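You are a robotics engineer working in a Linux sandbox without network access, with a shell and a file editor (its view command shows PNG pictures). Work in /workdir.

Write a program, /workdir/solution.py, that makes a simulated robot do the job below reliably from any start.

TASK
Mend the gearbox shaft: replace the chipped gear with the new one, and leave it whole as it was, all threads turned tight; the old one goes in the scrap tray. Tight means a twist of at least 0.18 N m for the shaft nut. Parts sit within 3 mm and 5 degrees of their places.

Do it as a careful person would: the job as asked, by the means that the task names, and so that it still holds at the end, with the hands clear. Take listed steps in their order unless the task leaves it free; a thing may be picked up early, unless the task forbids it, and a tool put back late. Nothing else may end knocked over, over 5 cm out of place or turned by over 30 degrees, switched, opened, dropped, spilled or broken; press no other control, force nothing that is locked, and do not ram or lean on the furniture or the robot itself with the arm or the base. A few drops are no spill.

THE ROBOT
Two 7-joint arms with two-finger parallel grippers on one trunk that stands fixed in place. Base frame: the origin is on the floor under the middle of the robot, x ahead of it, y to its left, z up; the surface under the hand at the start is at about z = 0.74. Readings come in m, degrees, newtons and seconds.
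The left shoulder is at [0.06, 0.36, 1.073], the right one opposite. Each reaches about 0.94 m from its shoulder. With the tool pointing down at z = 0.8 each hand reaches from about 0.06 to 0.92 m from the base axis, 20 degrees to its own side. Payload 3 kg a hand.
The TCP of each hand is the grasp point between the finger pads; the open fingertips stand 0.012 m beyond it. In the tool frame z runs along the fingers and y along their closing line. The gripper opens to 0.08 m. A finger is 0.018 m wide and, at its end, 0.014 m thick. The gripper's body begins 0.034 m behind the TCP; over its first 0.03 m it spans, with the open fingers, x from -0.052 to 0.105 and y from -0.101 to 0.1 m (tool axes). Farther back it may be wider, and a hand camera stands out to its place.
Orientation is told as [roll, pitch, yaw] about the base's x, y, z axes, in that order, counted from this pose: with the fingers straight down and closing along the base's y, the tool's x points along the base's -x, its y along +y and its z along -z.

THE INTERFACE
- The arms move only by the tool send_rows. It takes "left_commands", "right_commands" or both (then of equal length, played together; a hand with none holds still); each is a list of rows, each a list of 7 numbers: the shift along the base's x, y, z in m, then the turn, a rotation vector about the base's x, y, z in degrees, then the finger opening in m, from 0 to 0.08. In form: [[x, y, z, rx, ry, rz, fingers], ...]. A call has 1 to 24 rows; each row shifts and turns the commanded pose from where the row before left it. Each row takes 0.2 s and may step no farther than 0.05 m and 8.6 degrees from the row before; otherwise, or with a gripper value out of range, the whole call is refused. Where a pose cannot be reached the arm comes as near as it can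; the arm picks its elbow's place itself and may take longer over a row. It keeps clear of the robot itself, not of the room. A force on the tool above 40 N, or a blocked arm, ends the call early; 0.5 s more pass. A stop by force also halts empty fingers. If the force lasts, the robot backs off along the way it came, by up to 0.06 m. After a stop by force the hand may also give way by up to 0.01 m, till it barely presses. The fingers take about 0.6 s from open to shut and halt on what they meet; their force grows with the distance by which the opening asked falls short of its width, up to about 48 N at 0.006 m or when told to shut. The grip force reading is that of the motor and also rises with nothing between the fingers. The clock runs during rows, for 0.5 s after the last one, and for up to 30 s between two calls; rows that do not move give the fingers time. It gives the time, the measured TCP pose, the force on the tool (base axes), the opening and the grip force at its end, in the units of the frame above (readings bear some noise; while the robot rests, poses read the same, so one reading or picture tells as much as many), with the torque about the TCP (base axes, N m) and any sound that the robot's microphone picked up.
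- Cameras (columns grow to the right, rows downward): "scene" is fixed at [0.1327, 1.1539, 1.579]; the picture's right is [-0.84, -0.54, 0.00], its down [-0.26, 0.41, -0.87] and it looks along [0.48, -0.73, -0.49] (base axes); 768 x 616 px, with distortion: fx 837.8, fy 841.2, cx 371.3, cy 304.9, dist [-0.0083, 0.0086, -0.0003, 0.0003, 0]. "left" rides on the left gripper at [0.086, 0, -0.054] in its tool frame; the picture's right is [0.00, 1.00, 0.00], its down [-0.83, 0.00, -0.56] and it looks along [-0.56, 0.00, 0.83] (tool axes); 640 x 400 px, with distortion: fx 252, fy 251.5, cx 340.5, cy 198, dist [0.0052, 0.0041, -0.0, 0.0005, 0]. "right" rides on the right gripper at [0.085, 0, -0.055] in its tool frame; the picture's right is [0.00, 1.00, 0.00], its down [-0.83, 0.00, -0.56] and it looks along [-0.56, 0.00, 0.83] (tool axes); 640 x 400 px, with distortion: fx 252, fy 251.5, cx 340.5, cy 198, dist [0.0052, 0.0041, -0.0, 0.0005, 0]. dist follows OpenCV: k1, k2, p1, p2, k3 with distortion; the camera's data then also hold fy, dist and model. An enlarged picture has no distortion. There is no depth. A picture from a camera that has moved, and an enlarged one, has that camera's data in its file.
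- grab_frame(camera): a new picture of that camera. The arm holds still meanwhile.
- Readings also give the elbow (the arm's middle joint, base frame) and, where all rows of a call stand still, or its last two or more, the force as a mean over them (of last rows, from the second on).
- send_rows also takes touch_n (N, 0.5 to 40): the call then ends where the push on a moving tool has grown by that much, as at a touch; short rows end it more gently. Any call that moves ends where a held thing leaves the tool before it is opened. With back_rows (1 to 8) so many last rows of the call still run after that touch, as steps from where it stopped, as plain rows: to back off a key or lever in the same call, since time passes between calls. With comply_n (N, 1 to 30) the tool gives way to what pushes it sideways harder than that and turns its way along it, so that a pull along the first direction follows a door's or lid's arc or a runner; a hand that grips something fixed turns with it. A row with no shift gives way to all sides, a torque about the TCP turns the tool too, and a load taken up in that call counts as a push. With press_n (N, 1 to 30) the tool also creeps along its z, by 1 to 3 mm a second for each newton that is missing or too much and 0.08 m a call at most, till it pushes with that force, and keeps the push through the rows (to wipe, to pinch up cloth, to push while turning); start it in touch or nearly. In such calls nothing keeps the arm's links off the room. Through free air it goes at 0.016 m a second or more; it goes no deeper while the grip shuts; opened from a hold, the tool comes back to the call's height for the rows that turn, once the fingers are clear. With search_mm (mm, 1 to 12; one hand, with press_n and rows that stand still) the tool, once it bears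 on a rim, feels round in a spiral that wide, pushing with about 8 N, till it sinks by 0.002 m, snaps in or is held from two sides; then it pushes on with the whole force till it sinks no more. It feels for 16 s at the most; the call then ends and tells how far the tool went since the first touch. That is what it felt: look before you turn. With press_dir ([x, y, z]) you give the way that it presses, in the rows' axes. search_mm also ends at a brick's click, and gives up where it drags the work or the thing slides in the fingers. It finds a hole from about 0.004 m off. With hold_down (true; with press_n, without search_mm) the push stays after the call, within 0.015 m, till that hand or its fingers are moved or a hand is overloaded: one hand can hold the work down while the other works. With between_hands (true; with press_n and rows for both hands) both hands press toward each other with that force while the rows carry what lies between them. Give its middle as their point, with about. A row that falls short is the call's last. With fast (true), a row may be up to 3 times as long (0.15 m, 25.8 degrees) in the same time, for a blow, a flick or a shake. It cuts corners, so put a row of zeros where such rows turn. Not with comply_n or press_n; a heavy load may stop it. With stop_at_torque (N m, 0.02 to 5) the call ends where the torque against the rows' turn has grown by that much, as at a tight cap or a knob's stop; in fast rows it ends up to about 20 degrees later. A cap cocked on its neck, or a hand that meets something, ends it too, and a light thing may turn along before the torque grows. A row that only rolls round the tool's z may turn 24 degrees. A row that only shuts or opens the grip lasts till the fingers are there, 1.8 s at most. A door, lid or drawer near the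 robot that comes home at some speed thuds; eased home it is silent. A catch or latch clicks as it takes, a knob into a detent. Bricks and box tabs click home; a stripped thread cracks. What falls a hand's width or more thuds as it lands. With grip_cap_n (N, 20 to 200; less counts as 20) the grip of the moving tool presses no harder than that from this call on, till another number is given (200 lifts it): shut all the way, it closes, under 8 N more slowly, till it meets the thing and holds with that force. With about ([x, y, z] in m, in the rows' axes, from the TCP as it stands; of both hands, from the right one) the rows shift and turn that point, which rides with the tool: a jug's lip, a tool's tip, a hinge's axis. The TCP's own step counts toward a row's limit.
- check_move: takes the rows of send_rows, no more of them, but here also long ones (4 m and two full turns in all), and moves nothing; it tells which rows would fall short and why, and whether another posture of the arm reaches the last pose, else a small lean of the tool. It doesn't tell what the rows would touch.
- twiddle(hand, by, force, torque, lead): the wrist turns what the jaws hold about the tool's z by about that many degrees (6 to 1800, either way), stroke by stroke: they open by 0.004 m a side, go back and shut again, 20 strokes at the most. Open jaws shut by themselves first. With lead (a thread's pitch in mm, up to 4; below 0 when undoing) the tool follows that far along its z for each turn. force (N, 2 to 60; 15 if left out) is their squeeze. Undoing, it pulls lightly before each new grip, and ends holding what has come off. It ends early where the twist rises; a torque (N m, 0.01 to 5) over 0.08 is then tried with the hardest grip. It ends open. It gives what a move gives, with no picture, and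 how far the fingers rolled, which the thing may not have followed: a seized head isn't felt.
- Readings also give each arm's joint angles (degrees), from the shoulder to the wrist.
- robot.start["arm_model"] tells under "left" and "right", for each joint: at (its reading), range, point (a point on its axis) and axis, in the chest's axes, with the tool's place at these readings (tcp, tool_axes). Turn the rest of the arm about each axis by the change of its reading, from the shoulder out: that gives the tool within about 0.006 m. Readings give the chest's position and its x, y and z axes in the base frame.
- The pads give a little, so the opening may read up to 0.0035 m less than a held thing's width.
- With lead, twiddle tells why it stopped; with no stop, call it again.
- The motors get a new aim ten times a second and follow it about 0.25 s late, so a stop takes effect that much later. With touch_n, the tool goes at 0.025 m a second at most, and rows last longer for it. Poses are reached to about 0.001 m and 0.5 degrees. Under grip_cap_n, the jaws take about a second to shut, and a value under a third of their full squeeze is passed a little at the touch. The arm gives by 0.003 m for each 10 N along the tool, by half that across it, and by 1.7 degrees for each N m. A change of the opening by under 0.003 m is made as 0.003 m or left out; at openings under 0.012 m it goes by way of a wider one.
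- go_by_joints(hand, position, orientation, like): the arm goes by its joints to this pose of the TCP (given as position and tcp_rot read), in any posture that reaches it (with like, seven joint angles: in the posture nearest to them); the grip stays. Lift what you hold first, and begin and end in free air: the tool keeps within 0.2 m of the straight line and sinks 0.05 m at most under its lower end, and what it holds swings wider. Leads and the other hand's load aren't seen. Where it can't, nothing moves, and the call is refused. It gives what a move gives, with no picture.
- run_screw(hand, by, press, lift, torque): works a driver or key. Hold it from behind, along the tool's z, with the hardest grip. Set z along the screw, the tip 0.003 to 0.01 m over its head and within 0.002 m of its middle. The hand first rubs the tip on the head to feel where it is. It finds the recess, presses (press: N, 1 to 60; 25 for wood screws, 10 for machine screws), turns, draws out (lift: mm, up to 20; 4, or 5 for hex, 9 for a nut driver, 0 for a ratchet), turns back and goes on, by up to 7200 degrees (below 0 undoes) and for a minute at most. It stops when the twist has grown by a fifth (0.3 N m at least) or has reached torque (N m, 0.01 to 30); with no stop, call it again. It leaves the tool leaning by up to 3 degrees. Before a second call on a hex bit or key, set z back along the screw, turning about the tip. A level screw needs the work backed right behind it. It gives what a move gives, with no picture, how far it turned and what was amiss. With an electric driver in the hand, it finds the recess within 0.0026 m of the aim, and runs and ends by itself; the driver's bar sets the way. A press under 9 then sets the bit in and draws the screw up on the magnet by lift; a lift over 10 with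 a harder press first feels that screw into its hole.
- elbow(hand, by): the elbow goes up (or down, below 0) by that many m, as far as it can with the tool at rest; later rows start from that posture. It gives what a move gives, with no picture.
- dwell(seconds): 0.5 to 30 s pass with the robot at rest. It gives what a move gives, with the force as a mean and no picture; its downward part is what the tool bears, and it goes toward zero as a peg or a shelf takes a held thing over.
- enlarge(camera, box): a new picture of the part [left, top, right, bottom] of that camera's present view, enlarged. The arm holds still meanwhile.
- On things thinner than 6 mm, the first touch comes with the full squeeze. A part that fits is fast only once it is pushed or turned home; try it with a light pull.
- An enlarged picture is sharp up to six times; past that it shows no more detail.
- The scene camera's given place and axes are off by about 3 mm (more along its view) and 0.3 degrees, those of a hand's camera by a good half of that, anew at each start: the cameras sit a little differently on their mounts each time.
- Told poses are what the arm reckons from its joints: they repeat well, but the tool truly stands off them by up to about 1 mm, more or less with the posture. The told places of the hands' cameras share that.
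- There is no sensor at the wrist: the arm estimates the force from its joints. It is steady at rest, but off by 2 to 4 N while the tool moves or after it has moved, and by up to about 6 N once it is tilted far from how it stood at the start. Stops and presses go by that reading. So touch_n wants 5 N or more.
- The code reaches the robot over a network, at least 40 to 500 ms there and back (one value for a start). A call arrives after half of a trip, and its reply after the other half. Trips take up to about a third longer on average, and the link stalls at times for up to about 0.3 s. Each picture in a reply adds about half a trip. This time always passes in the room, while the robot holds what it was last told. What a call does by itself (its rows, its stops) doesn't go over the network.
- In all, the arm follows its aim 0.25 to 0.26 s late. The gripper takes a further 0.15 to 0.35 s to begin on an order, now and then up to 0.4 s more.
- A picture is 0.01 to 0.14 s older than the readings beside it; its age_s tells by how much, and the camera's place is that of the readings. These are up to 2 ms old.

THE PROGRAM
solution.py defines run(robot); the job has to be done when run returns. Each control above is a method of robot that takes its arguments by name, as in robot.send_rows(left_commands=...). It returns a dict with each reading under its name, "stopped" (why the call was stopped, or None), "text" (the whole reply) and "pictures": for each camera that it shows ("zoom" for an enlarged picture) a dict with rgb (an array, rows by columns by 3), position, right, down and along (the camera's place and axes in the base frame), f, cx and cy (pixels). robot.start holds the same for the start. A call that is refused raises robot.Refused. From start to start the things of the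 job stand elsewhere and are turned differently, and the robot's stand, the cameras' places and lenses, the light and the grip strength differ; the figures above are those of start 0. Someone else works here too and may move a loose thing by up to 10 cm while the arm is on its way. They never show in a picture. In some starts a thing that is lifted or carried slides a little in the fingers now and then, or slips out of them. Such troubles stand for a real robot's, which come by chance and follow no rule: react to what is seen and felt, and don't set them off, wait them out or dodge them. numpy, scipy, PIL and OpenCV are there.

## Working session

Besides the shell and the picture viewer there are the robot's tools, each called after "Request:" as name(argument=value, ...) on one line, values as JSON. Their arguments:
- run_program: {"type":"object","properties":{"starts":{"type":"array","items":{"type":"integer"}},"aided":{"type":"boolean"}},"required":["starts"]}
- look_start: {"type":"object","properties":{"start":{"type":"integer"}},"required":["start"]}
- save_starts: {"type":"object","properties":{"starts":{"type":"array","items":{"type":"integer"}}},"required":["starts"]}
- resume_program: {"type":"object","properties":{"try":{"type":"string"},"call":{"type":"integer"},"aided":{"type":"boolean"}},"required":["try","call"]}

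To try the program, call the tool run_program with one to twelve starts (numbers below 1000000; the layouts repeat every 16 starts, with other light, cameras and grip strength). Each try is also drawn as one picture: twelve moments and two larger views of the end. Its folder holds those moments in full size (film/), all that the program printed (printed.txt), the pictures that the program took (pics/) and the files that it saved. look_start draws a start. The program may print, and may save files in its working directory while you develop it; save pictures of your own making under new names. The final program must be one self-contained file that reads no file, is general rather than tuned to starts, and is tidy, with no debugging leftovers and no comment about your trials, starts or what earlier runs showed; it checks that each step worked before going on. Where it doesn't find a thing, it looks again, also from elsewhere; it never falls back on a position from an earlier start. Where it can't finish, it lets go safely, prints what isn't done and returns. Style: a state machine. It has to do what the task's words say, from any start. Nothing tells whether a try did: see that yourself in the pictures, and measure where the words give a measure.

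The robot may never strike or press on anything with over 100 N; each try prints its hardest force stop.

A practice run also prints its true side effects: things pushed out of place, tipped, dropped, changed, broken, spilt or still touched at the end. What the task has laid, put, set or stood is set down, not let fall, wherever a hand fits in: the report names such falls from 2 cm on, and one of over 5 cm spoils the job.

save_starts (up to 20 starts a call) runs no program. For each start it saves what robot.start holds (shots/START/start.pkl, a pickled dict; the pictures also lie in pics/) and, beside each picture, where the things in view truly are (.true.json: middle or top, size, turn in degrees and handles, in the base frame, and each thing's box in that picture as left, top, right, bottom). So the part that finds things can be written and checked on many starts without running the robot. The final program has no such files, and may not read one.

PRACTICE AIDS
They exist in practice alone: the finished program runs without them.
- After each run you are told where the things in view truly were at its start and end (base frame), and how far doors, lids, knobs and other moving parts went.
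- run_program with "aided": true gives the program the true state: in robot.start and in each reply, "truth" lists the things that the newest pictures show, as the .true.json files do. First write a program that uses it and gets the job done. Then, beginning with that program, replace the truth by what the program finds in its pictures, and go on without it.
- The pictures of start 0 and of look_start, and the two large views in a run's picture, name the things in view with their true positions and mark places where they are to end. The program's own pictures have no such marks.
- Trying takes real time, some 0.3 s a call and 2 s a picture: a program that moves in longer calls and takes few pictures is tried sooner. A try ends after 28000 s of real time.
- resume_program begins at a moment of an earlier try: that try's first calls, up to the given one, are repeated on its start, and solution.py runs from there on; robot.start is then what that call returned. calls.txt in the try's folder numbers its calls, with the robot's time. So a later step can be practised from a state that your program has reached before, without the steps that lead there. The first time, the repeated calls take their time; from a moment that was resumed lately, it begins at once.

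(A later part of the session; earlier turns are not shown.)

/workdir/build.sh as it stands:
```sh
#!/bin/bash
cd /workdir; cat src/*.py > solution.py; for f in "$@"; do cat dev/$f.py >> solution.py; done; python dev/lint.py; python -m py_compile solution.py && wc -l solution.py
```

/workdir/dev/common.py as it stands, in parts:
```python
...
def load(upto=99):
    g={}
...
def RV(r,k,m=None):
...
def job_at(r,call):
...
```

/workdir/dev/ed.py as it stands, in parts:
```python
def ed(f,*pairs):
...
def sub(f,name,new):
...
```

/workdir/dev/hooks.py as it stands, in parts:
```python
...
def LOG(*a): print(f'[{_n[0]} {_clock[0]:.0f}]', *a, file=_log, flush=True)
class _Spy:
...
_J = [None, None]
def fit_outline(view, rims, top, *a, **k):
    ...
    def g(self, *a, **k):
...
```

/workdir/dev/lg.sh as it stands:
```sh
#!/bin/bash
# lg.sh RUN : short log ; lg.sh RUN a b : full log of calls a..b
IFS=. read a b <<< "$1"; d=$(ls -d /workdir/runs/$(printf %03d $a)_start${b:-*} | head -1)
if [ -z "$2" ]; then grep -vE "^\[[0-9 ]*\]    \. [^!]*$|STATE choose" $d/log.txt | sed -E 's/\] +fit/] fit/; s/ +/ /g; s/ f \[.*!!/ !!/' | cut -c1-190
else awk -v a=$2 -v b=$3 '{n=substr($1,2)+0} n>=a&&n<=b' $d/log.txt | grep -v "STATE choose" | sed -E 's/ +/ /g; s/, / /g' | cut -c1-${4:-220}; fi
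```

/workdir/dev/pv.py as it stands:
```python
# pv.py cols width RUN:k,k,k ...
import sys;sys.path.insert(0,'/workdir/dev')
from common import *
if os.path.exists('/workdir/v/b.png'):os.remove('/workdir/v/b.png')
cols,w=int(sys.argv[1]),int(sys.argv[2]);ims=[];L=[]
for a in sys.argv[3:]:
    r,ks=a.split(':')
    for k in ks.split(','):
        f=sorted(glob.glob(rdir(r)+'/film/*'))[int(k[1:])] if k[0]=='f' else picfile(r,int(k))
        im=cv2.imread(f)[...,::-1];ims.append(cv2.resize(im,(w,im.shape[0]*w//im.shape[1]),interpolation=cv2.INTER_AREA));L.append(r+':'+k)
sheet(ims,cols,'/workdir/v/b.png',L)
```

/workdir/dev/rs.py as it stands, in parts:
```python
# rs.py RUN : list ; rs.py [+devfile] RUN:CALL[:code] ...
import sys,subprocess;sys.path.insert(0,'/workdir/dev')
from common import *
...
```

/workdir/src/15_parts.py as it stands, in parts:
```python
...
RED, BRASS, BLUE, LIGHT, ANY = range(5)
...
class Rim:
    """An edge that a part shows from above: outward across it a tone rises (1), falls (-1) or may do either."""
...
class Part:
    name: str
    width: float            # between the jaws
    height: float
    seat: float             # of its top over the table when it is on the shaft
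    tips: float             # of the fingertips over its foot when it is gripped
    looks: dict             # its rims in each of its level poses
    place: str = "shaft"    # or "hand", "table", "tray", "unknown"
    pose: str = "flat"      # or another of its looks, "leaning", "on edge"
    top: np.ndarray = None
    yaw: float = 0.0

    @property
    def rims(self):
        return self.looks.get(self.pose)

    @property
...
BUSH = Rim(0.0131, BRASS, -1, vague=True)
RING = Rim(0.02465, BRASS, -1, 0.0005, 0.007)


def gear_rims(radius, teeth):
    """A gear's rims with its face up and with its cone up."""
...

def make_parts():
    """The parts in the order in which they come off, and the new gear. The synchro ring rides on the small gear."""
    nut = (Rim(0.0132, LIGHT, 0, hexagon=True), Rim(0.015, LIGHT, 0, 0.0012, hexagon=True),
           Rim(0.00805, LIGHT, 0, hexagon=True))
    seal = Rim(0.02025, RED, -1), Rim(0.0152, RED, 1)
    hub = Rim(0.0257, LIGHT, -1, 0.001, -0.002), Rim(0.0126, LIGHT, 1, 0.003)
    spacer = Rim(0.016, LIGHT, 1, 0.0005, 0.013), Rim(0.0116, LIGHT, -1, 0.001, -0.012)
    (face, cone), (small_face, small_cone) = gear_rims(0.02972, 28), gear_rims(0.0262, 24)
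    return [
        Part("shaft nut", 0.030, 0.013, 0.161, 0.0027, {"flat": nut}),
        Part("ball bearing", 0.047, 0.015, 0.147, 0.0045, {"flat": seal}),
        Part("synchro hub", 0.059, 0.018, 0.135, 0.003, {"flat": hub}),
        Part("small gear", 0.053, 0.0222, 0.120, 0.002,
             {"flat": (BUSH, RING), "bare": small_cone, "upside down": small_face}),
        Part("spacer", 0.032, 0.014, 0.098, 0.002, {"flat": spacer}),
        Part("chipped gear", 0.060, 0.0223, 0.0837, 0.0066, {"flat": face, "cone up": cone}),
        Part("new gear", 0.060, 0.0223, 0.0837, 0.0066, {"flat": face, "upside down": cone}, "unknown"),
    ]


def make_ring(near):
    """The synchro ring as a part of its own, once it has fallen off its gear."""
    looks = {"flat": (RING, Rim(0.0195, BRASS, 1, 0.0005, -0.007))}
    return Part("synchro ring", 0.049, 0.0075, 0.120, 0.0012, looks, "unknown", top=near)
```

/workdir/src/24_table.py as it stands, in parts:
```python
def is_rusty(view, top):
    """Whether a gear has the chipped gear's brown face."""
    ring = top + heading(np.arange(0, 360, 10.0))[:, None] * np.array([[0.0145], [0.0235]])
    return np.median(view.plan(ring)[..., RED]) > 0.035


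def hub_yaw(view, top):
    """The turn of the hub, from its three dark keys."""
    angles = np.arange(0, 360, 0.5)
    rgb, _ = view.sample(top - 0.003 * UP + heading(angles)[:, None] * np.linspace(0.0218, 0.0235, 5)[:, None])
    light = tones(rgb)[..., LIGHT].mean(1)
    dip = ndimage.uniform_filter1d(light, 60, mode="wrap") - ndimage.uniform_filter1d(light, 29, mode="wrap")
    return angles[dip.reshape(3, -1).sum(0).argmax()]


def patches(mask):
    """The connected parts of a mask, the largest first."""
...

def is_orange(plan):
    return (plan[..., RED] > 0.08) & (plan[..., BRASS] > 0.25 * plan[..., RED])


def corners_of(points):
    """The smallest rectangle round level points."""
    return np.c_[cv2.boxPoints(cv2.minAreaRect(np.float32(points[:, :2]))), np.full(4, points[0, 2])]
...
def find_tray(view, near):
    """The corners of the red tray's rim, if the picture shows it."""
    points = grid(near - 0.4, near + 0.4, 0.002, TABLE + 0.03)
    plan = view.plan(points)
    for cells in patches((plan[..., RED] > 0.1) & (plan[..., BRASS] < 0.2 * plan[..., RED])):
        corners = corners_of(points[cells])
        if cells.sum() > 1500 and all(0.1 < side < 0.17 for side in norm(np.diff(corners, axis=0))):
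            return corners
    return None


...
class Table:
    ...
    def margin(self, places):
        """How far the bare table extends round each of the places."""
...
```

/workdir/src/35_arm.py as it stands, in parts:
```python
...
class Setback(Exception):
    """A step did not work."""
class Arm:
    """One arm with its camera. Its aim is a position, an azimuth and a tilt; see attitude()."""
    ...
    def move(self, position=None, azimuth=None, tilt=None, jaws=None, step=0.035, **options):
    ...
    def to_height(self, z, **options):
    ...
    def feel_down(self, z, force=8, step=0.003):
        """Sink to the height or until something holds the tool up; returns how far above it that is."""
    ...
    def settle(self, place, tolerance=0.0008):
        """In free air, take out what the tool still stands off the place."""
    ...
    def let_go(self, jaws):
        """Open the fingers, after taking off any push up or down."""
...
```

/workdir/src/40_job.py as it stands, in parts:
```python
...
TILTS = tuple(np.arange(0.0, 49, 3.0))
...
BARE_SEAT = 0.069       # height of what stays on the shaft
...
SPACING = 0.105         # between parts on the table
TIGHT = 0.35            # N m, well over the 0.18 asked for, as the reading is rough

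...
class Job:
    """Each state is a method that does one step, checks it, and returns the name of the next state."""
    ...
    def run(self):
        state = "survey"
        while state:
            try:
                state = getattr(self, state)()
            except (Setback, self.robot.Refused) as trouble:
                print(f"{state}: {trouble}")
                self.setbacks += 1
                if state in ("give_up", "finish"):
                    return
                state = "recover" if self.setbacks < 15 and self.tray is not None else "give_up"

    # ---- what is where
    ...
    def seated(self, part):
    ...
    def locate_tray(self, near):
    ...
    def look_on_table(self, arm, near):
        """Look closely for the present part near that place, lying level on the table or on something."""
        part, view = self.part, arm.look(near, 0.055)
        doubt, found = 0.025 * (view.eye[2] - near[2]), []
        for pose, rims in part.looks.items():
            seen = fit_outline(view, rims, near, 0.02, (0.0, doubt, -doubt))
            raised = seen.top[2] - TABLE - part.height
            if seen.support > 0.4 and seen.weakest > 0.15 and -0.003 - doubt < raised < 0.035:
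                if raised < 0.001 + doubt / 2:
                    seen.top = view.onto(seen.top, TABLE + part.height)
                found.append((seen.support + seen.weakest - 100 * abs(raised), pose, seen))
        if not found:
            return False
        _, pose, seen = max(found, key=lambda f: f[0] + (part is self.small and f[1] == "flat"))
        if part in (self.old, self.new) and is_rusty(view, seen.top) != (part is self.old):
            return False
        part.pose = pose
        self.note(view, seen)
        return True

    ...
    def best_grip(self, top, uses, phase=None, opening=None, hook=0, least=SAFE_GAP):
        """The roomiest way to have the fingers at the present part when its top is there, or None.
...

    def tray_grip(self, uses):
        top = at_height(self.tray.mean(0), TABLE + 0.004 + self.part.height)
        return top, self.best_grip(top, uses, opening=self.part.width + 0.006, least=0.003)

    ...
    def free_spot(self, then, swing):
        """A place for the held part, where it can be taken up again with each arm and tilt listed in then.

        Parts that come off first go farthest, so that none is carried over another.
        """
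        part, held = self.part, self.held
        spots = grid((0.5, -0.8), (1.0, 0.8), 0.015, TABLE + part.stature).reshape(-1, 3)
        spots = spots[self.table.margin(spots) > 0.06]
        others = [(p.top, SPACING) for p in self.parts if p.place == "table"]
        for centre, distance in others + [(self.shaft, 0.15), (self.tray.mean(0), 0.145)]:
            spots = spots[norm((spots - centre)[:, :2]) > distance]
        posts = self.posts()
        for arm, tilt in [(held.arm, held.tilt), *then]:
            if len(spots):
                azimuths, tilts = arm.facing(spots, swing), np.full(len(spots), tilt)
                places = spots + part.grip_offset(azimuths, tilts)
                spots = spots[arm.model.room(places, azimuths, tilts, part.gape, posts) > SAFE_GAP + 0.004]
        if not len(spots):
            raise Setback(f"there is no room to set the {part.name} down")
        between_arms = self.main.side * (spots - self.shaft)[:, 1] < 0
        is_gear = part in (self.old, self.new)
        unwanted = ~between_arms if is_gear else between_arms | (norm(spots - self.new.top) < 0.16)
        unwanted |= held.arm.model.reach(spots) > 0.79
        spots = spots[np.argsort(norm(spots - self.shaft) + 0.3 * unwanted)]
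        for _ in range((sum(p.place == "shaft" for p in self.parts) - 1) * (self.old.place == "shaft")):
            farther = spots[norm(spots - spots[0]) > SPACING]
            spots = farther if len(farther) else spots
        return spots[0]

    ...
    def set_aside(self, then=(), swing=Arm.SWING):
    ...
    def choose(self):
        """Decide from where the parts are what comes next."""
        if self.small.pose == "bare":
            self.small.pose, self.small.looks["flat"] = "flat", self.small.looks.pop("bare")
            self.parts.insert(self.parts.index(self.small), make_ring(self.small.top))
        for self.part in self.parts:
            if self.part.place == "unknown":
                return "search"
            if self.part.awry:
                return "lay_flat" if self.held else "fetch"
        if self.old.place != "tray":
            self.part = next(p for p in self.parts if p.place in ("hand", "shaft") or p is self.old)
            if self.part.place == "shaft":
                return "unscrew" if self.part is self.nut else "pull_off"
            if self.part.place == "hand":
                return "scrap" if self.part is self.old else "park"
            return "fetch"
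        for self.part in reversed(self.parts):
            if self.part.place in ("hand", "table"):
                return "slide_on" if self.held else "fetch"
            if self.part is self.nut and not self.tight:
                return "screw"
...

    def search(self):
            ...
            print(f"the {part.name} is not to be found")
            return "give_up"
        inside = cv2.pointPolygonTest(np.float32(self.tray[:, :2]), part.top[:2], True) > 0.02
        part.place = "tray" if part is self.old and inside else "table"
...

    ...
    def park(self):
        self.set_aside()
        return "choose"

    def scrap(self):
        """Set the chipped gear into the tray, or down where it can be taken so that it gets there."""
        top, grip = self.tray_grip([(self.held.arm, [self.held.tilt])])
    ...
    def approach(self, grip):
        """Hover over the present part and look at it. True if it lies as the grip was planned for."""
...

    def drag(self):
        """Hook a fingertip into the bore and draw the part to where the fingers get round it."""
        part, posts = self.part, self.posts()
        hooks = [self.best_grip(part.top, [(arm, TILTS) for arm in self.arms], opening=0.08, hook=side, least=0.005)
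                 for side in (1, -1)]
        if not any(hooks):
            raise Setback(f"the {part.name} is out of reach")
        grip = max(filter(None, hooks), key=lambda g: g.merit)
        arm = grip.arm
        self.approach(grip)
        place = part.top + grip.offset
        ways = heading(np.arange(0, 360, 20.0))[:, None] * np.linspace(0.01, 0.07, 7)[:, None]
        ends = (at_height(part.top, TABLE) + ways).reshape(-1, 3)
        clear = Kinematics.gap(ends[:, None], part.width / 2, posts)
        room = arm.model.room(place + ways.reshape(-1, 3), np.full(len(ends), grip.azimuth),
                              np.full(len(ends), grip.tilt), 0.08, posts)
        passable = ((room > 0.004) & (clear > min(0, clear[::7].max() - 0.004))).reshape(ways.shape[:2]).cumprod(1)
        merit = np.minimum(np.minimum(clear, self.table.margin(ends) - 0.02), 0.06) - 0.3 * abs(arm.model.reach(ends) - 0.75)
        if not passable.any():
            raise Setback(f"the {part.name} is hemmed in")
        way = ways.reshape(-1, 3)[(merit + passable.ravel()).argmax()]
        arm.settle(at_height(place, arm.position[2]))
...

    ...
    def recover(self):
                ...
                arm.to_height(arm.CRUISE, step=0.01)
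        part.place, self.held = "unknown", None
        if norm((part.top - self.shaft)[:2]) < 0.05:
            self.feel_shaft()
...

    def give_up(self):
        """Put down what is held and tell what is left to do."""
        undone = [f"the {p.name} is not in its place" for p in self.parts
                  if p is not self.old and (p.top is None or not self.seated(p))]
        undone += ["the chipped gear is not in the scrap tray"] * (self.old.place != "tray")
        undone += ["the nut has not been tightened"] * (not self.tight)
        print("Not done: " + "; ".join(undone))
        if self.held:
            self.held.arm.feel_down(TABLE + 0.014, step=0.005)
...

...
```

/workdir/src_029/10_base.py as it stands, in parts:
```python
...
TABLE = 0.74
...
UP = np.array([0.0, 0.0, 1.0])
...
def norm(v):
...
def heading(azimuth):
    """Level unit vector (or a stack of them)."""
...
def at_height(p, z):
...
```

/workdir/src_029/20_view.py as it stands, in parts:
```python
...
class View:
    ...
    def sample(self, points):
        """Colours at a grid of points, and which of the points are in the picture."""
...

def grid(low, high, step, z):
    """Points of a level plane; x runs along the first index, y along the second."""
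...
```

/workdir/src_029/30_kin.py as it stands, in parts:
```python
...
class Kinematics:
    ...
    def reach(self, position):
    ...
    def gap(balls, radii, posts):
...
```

```bash
cd /workdir && python dev/pv.py 3 500 31.15:3,4,7,9 30.6:10,11; dev/lg.sh 31.15 122 137 175;  dev/lg.sh 30.6 209 215 175
```

```text
[122 245] . l 2 d [0. 0. 0.] 0.0 p [0.605 0.3065 0.7577] f [0.6 -0.3 0.1] tz 0.03 o 0.0729 0.0 q [ 25 39 -10 116 -50 48 -37]
[123 247] . l 6 d [ 0. 0. 182.3] 0.0 p [0.604 0.3063 0.9399] f [0.3 1.2 1.7] tz -0.31 o 0.0729 0.0 q [ 25 16 -8 121 -45 62 -50]
[124 248] . l 2 d [-0.3 -1.2 0. ] 0.0 p [0.6049 0.3047 0.9401] f [1.7 -0.5 2.1] tz 0.0 o 0.0729 0.2 q [ 28 20 -9 118 -51 70 -45]
[125 254] . l 24 d [ -0. 0. -119.] 0.0 p [0.6042 0.3049 0.8201] f [0.8 0.9 1.0] tz -0.03 o 0.0729 0.1 q [ 27 34 -9 116 -54 61 -36]
[126 257] . l 13 d [ 0. 0. -64.5] 0.0 p [0.604 0.3047 0.7551] f [2.4 1.7 2.0] tz 0.12 o 0.0729 0.0 q [ 27 43 -9 112 -55 58 -32]
[127 258] . l 1 d [0.6 0.6 1.4] 0.0 p [0.6048 0.3052 0.7563] f [2.7 0.9 0.3] tz 0.1 o 0.0729 0.1 q [ 27 43 -9 112 -55 58 -32]
[128 260] . l 1 d [-0. 0. 0.] 0.0 p [0.6047 0.3051 0.7563] f [3.0 0.9 0.3] tz 0.1 o 0.0519 47.9 q [ 27 43 -9 112 -55 58 -32]
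[129 261] . l 3 d [ 0. 0. 28.5] 0.0 p [0.605 0.3052 0.7843] f [2.5 1.0 -1.8] tz -0.07 o 0.0519 48.0 q [ 27 39 -9 114 -54 59 -34]
[130 264] . l 13 d [0.4 4.7 0. ] -0.0 p [0.6052 0.3103 0.7846] f [1.3 0.8 -1.7] tz -0.09 o 0.0519 47.8 q [ -47 44 44 123 7 32 -111]
[131 266] . l 8 d [ 0. 0. -21.5] 0.0 p [0.6046 0.3105 0.7722] f [1.6 -0.1 -0.7] tz 0.24 o 0.0518 48.2 q [ -45 45 42 122 8 31 -112] !! stopped in row 6 (left hand): the force o
[132 267] . l 3 d [ 0. 0. -8.7] 0.0 p [0.6048 0.3106 0.7722] f [1.4 0.4 0.8] tz -0.04 o 0.0518 48.4 q [ -45 45 42 122 8 31 -112] !! stopped in row 2 (left hand): the force on 
[133 269] . l 2 d [0. 0. 0.] 0.0 p [0.6048 0.3106 0.7721] f [1.8 0.6 2.0] tz -0.03 o 0.0728 0.1 q [ -45 45 42 122 8 31 -112]
[134 270] . l 5 d [ 0. 0. 67.8] 0.0 p [0.6046 0.3105 0.8398] f [1.3 -0.7 0.0] tz -0.1 o 0.0728 0.0 q [ -50 37 48 125 11 37 -111]
[135 274] . l 13 d [-0.2 -5.3 0. ] 0.0 p [0.6052 0.3055 0.8409] f [1.4 2.4 1.0] tz 0.07 o 0.0728 0.1 q [ 13 31 6 116 -60 68 -34]
[136 277] . l 14 d [ -0. 0. -68.] 0.0 p [0.605 0.3052 0.7718] f [1.6 -0.2 0.9] tz 0.24 o 0.0728 0.0 q [ 14 40 5 112 -62 65 -29]
[137 279] . l 1 d [0. 0. 0.] 0.0 p [0.605 0.3052 0.7717] f [1.6 -0.2 0.8] tz 0.24 o 0.0 36.8 q [ 14 40 5 112 -62 65 -29]
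[137 279] SETBACK the small gear is not in the fingers
[137 279] STATE recover small gear
[209 460] . l 4 d [ 4.6 42. -120. ] 10.0 p [0.7283 0.3059 0.9402] f [-0.5 -2.6 3.5] tz -0.11 o 0.0795 0.0 q [ 3 24 -4 114 -86 6 -85]
[210 462] . l 4 d [ 0. 0. -99.9] 0.0 p [0.7283 0.3062 0.8402] f [-1.7 -2.8 3.0] tz -0.16 o 0.0795 0.1 q [ 2 36 -2 106 -115 8 -55]
[211 467] . l 21 d [ 0. 0. -61.] 0.0 p [0.7292 0.3058 0.7864] f [-1.3 -3.0 2.6] tz -0.13 o 0.0795 0.0 q [ 0 43 2 102 -125 11 -46] !! stopped in row 21 (left hand): the force o
[212 468] . l 3 d [ 0. 0. -7.3] 0.0 p [0.7282 0.3057 0.786 ] f [-0.7 -2.4 0.8] tz -0.08 o 0.0795 0.6 q [ -1 43 2 102 -126 11 -45] !! stopped in row 3 (left hand): the force on
[213 472] . l 15 d [35. 60.6 0. ] 0.0 p [0.7631 0.3667 0.7853] f [0.0 -0.8 1.8] tz -0.01 o 0.0795 0.1 q [ -4 48 -1 93 -124 5 -51]
[214 473] . l 1 d [-1.8 -3. 0. ] 0.0 p [0.7615 0.364 0.7854] f [-0.6 -0.6 2.3] tz -0.09 o 0.0795 0.1 q [ -4 48 -1 93 -124 5 -51]
[215 475] . l 5 d [ 0. 0. 154.] 0.0 p [0.7614 0.3636 0.9398] f [-0.4 0.0 0.5] tz -0.27 o 0.0795 0.1 q [ 0 28 -7 110 -72 2 -101]
[215 475] STATE search spacer
```

View /workdir/v/b.png

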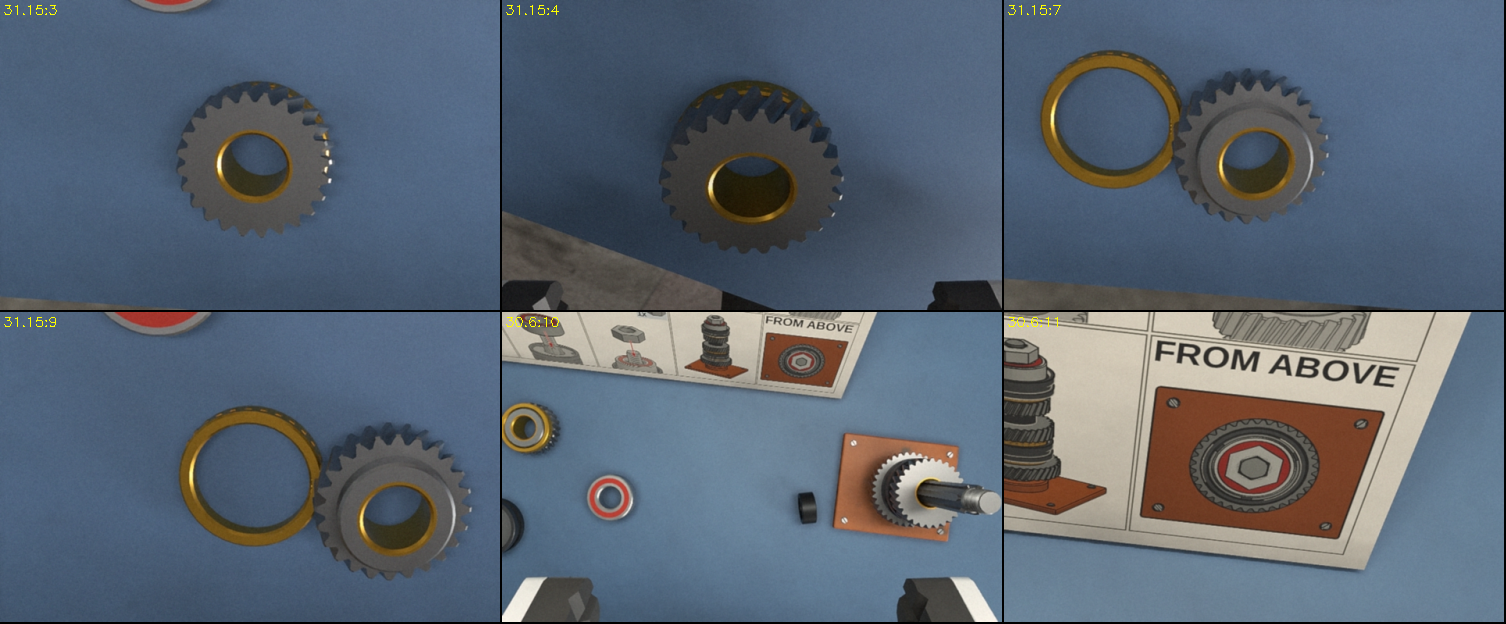

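```bash
cd /workdir && python - <<'E'
import sys;sys.path.insert(0,'/workdir/dev')
from ed import *
ed(24,'''def is_rusty(view, top):
    """Whether a gear has the chipped gear's brown face."""
    ring = top + heading(np.arange(0, 360, 10.0))[:, None] * np.array([[0.0145], [0.0235]])
    return np.median(view.plan(ring)[..., RED]) > 0.035
''','''def is_red(plan):
    return (plan[..., RED] > 0.1) & (plan[..., BRASS] < 0.2 * plan[..., RED])


def is_orange(plan):
    return (plan[..., RED] > 0.08) & (plan[..., BRASS] > 0.25 * plan[..., RED])


def is_rusty(view, top):
    """Whether a gear has the chipped gear's brown face."""
    return np.median(view.plan(circles(top, (0.0145, 0.0235)))[..., RED]) > 0.035


def is_drawing(view, top):
    """Whether a find has neither table nor tray round it, like the figures in the leaflet."""
    plan = view.plan(circles(top, (0.036, 0.038)))
    return ((plan[..., BLUE] > 0.09) | is_red(plan)).mean() < 0.15
''','''    rgb, _ = view.sample(top - 0.003 * UP + heading(angles)[:, None] * np.linspace(0.0218, 0.0235, 5)[:, None])
''','''    rgb, _ = view.sample(circles(top - 0.003 * UP, np.linspace(0.0218, 0.0235, 5), 0.5))
''','''    angles = np.arange(0, 360, 0.5)
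''','','''    return angles[dip.reshape(3, -1).sum(0).argmax()]''','''    return 0.5 * dip.reshape(3, -1).sum(0).argmax()''',
'''patches((plan[..., RED] > 0.1) & (plan[..., BRASS] < 0.2 * plan[..., RED])):''','''patches(is_red(view.plan(points))):''',
'''TABLE + 0.03)
    plan = view.plan(points)
''','''TABLE + 0.03)
''','''[:6]]


def is_orange(plan):
    return (plan[..., RED] > 0.08) & (plan[..., BRASS] > 0.25 * plan[..., RED])
''','''[:6]]
''')
ed(20,'''def grid(low''','''def circles(centre, radii, step=10.0):
    """Points of level circles; the angle runs along the first index, the radius along the second."""
    return centre + heading(np.arange(0, 360, step))[:, None] * np.array(radii)[:, None]


def grid(low''')
ed(40,'''        if not found:
            return False
        _, pose, seen =''','''        if not found or is_drawing(view, found[0][2].top):
            return False
        _, pose, seen =''',
'''for p in self.parts if p.place == "table"]''','''for p in self.parts if p.place == "table" or p.awry]''')
sub(40,'drag','''
    def drag(self):
        """Set a fingertip into the part's bore, or onto it, and draw it to where the fingers get round it."""
        part = self.part
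        hooks = [self.best_grip(part.top, [(arm, TILTS) for arm in self.arms], opening=0.08, hook=side, least=0.005)
                 for side in (1, -1)]
        if not any(hooks):
            raise Setback(f"the {part.name} is out of reach")
        grip = max(filter(None, hooks), key=lambda g: g.merit)
        self.approach(grip)
        arm, place, way = grip.arm, part.top + grip.offset, self.way_out(grip)
        arm.settle(at_height(place, arm.position[2]))
        if arm.feel_down(place[2] - 0.001) > 0.002:
            arm.to_height(arm.position[2] - 0.002)
        arm.move(arm.aim + way, step=0.005, touch_n=12)
        arm.move(arm.aim - 0.05 * way)
        arm.to_height(arm.CRUISE)
        part.top = part.top + way / 2
        self.setbacks += 1
        return "search"
''')
ed(40,'''    def tray_grip(self, uses):''','''    def way_out(self, grip):
        """The shift that draws the present part, hooked like that, into the open and within easy reach."""
        part, model, posts = self.part, grip.arm.model, self.posts()
        rays = circles(0.0, np.linspace(0.01, 0.07, 7), 20.0)
        ways = rays.reshape(-1, 3)
        ends, ones = at_height(part.top, TABLE) + ways, np.ones(len(ways))
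        clear = model.gap(ends[:, None], part.width / 2, posts)
        room = model.room(part.top + grip.offset + ways, grip.azimuth * ones, grip.tilt * ones, 0.08, posts)
        passable = (room > 0.004) & (clear > min(0, clear[::7].max() - 0.004))
        passable = passable.reshape(rays.shape[:2]).cumprod(1).ravel()
        if not passable.any():
            raise Setback(f"the {part.name} is hemmed in")
        merit = np.minimum(clear, self.table.margin(ends) - 0.02).clip(max=0.06) - 0.3 * abs(model.reach(ends) - 0.75)
        if part.pose == "on edge":      # it is to tip over rather than roll
            merit -= abs(ways @ heading(part.yaw))
        return ways[(merit + passable).argmax()]

    def tray_grip(self, uses):''')
E
python - <<'E'
import sys;sys.path.insert(0,'/workdir/dev')
from common import *
load()
j=job_at('29.15',117)
v=RV('31.15',9,'29.15');top=np.array([.608,.354,.7475])
for ro in (.0243,.02465):
  for ri in (.0195,.0198,.0201,.0204):
    s=fit_outline(v,(Rim(ro, BRASS, -1, 0.0005, 0.007),Rim(ri, BRASS, 1, 0.0005, -0.007)),top,.01,(0,.005,-.005));print(ro,ri,(s.top-top)*1000,s.support,s.weakest)
for k,top in ((4,(.6080,.3530,.7622)),(5,(.605,.311,.798))):
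  v=RV('31.15',k,'29.15');top=np.array(top)
  for r in (.026,.0262,.0264):
    s=fit_outline(v,gear_rims(r,24)[0],top,.01);print(k,r,(s.top-top)*1000,s.support,s.weakest)
print(is_drawing(RV('30.6',11,'29.6'),np.array([.8888,.2836,.7561])))
E
```

```text
0.0243 0.0195 [ 2.6243 -1.6986  8.1847] 0.5267857142857143 0.5178571428571429
0.0243 0.0198 [ 1.4776 -1.1865  5.5312] 0.5535714285714286 0.5535714285714286
0.0243 0.0201 [ 0.3218 -0.6897  3.0054] 0.8125 0.75
0.0243 0.0204 [-0.6684 -0.2517  0.4421] 0.8303571428571428 0.8214285714285714
0.02465 0.0195 [ 1.6593 -1.3953  5.2789] 0.42857142857142855 0.42857142857142855
0.02465 0.0198 [ 0.4944 -0.8742  2.5397] 0.5267857142857143 0.5178571428571429
0.02465 0.0201 [-0.7281 -0.3396 -0.2914] 0.5625 0.5535714285714286
0.02465 0.0204 [-1.7762  0.146  -2.6267] 0.8035714285714286 0.7321428571428571
4 0.026 [0.7546 0.5482 0.4245] 0.8571428571428571 0.7321428571428571
4 0.0262 [ 0.0686  0.1964 -0.5273] 0.8482142857142857 0.7321428571428571
4 0.0264 [-0.6093 -0.1622 -1.4572] 0.8482142857142857 0.7321428571428571
5 0.026 [-0.4651  0.8679  0.3795] 0.875 0.8392857142857143
5 0.0262 [-0.5619  0.1429 -0.0244] 0.875 0.8392857142857143
5 0.0264 [-0.653  -0.5596 -0.4133] 0.8571428571428572 0.8392857142857143
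True
```

```bash
cd /workdir && python - <<'E'
import sys;sys.path.insert(0,'/workdir/dev')
from ed import *
ed(15,'''RING = Rim(0.02465, BRASS, -1, 0.0005, 0.007)
''','','''{"flat": (BUSH, RING), "bare"''','''{"flat": (BUSH, Rim(0.02465, BRASS, -1, 0.0005, 0.007)), "bare"''',
'''(RING, Rim(0.0195, BRASS, 1, 0.0005, -0.007))''','''(Rim(0.0244, BRASS, -1, 0.0005, 0.007), Rim(0.0203, BRASS, 1, 0.0005, -0.007))''')
sub(40,'give_up','''
    def give_up(self):
        """Lower what is still held onto whatever is under it."""
        if self.held:
            self.held.arm.feel_down(TABLE + 0.014, step=0.005)
            self.held.arm.let_go(self.part.gape)
        return "finish"
''')
ed(40,'''                if state in ("give_up", "finish"):
                    return
                state = "recover" if self.setbacks < 15 and self.tray is not None else "give_up"
''','''                hopeless = self.setbacks > PATIENCE + 3 or self.main is None
                state = {"give_up": "finish", "finish": None}.get(state, "give_up" if hopeless else "recover")
        self.report()

    def report(self):
        undone = [f"the {p.name} is not in its place" for p in self.parts
                  if p is not self.old and (p.top is None or not self.seated(p))]
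        undone += ["the chipped gear is not seen in the scrap tray"] * (self.old.place != "tray")
        undone += ["the nut has not been tightened"] * (not self.tight)
        print("Not done: " + "; ".join(undone) if undone else "Done")
''','''TIGHT = 0.35 ''','''PATIENCE = 20           # setbacks
TIGHT = 0.35 ''',
'''        if self.small.pose == "bare":''','''        if self.setbacks > PATIENCE:
            return "give_up"
        if self.small.pose == "bare":''',
'''        if self.old.place != "tray":
            self.part = next''','''        if self.old.place not in ("tray", "lost"):
            self.part = next''',
'''            return "give_up"
        inside =''','''            part.place = "lost"
            return "choose" if part is self.old else "give_up"
        inside =''',
'''                self.set_aside()
                return "choose"
        if self.held:''','''                self.set_aside()
                if part is self.old:
                    self.locate_tray(self.tray.mean(0))
                return "choose"
        if self.held:''',
'''        part.place, self.held = "unknown", None
        if norm((part.top - self.shaft)[:2]) < 0.05:''','''        part.place, part.pose, self.held = "unknown", "flat", None
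        if norm((part.top - self.shaft)[:2]) < 0.08 and part.top[2] > TABLE + BARE_SEAT:''')
ed(15,'''"tray", "unknown"
''','''"tray", "unknown", "lost"
''')
open('dev/inject.py','w').write('''
_carry, _follow, _I = Job.carry, Arm.follow, dict(rng=None, on=False, n=0)
def _carry2(self, *a):
    if _I['rng'] is None: _I['rng'] = np.random.default_rng(int(self.shaft[0] * 1e9) % 100000 + _SEED)
    _I['on'] = _I['rng'].random() < _PDROP * (2 if self.part is self.new else 1) and not self.part.awry and _I['n'] < 4
    try: return _carry(self, *a)
    finally: _I['on'] = False
def _follow2(self, path, **k):
    if not _I['on']: return _follow(self, path, **k)
    _I['on'] = False; rng = _I['rng']; high = [i for i, p in enumerate(path) if p[0][2] > TABLE + .075]
    if not high: return _follow(self, path, **k)
    _I['n'] += 1; _follow(self, path[:rng.choice(high) + 1]); t = self.tilt; d = rng.uniform(5, 40)
    if self.aim[2] > self.CRUISE - .02: self.to_height(self.aim[2] + .01)
    self.move(tilt=t - d if t > 20 else t + d); LOG('INJECT', _J[0].part.name, self.aim, round(d))
    self.move(jaws=.08); self.move(tilt=t, jaws=0.0); return False
Job.carry, Arm.follow, _PDROP, _SEED, PATIENCE = _carry2, _follow2, .3, 0, 30
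''')
E
./build.sh hooks inject
```

```text
unused ['STATES']
long 765 123
1455 solution.py
```

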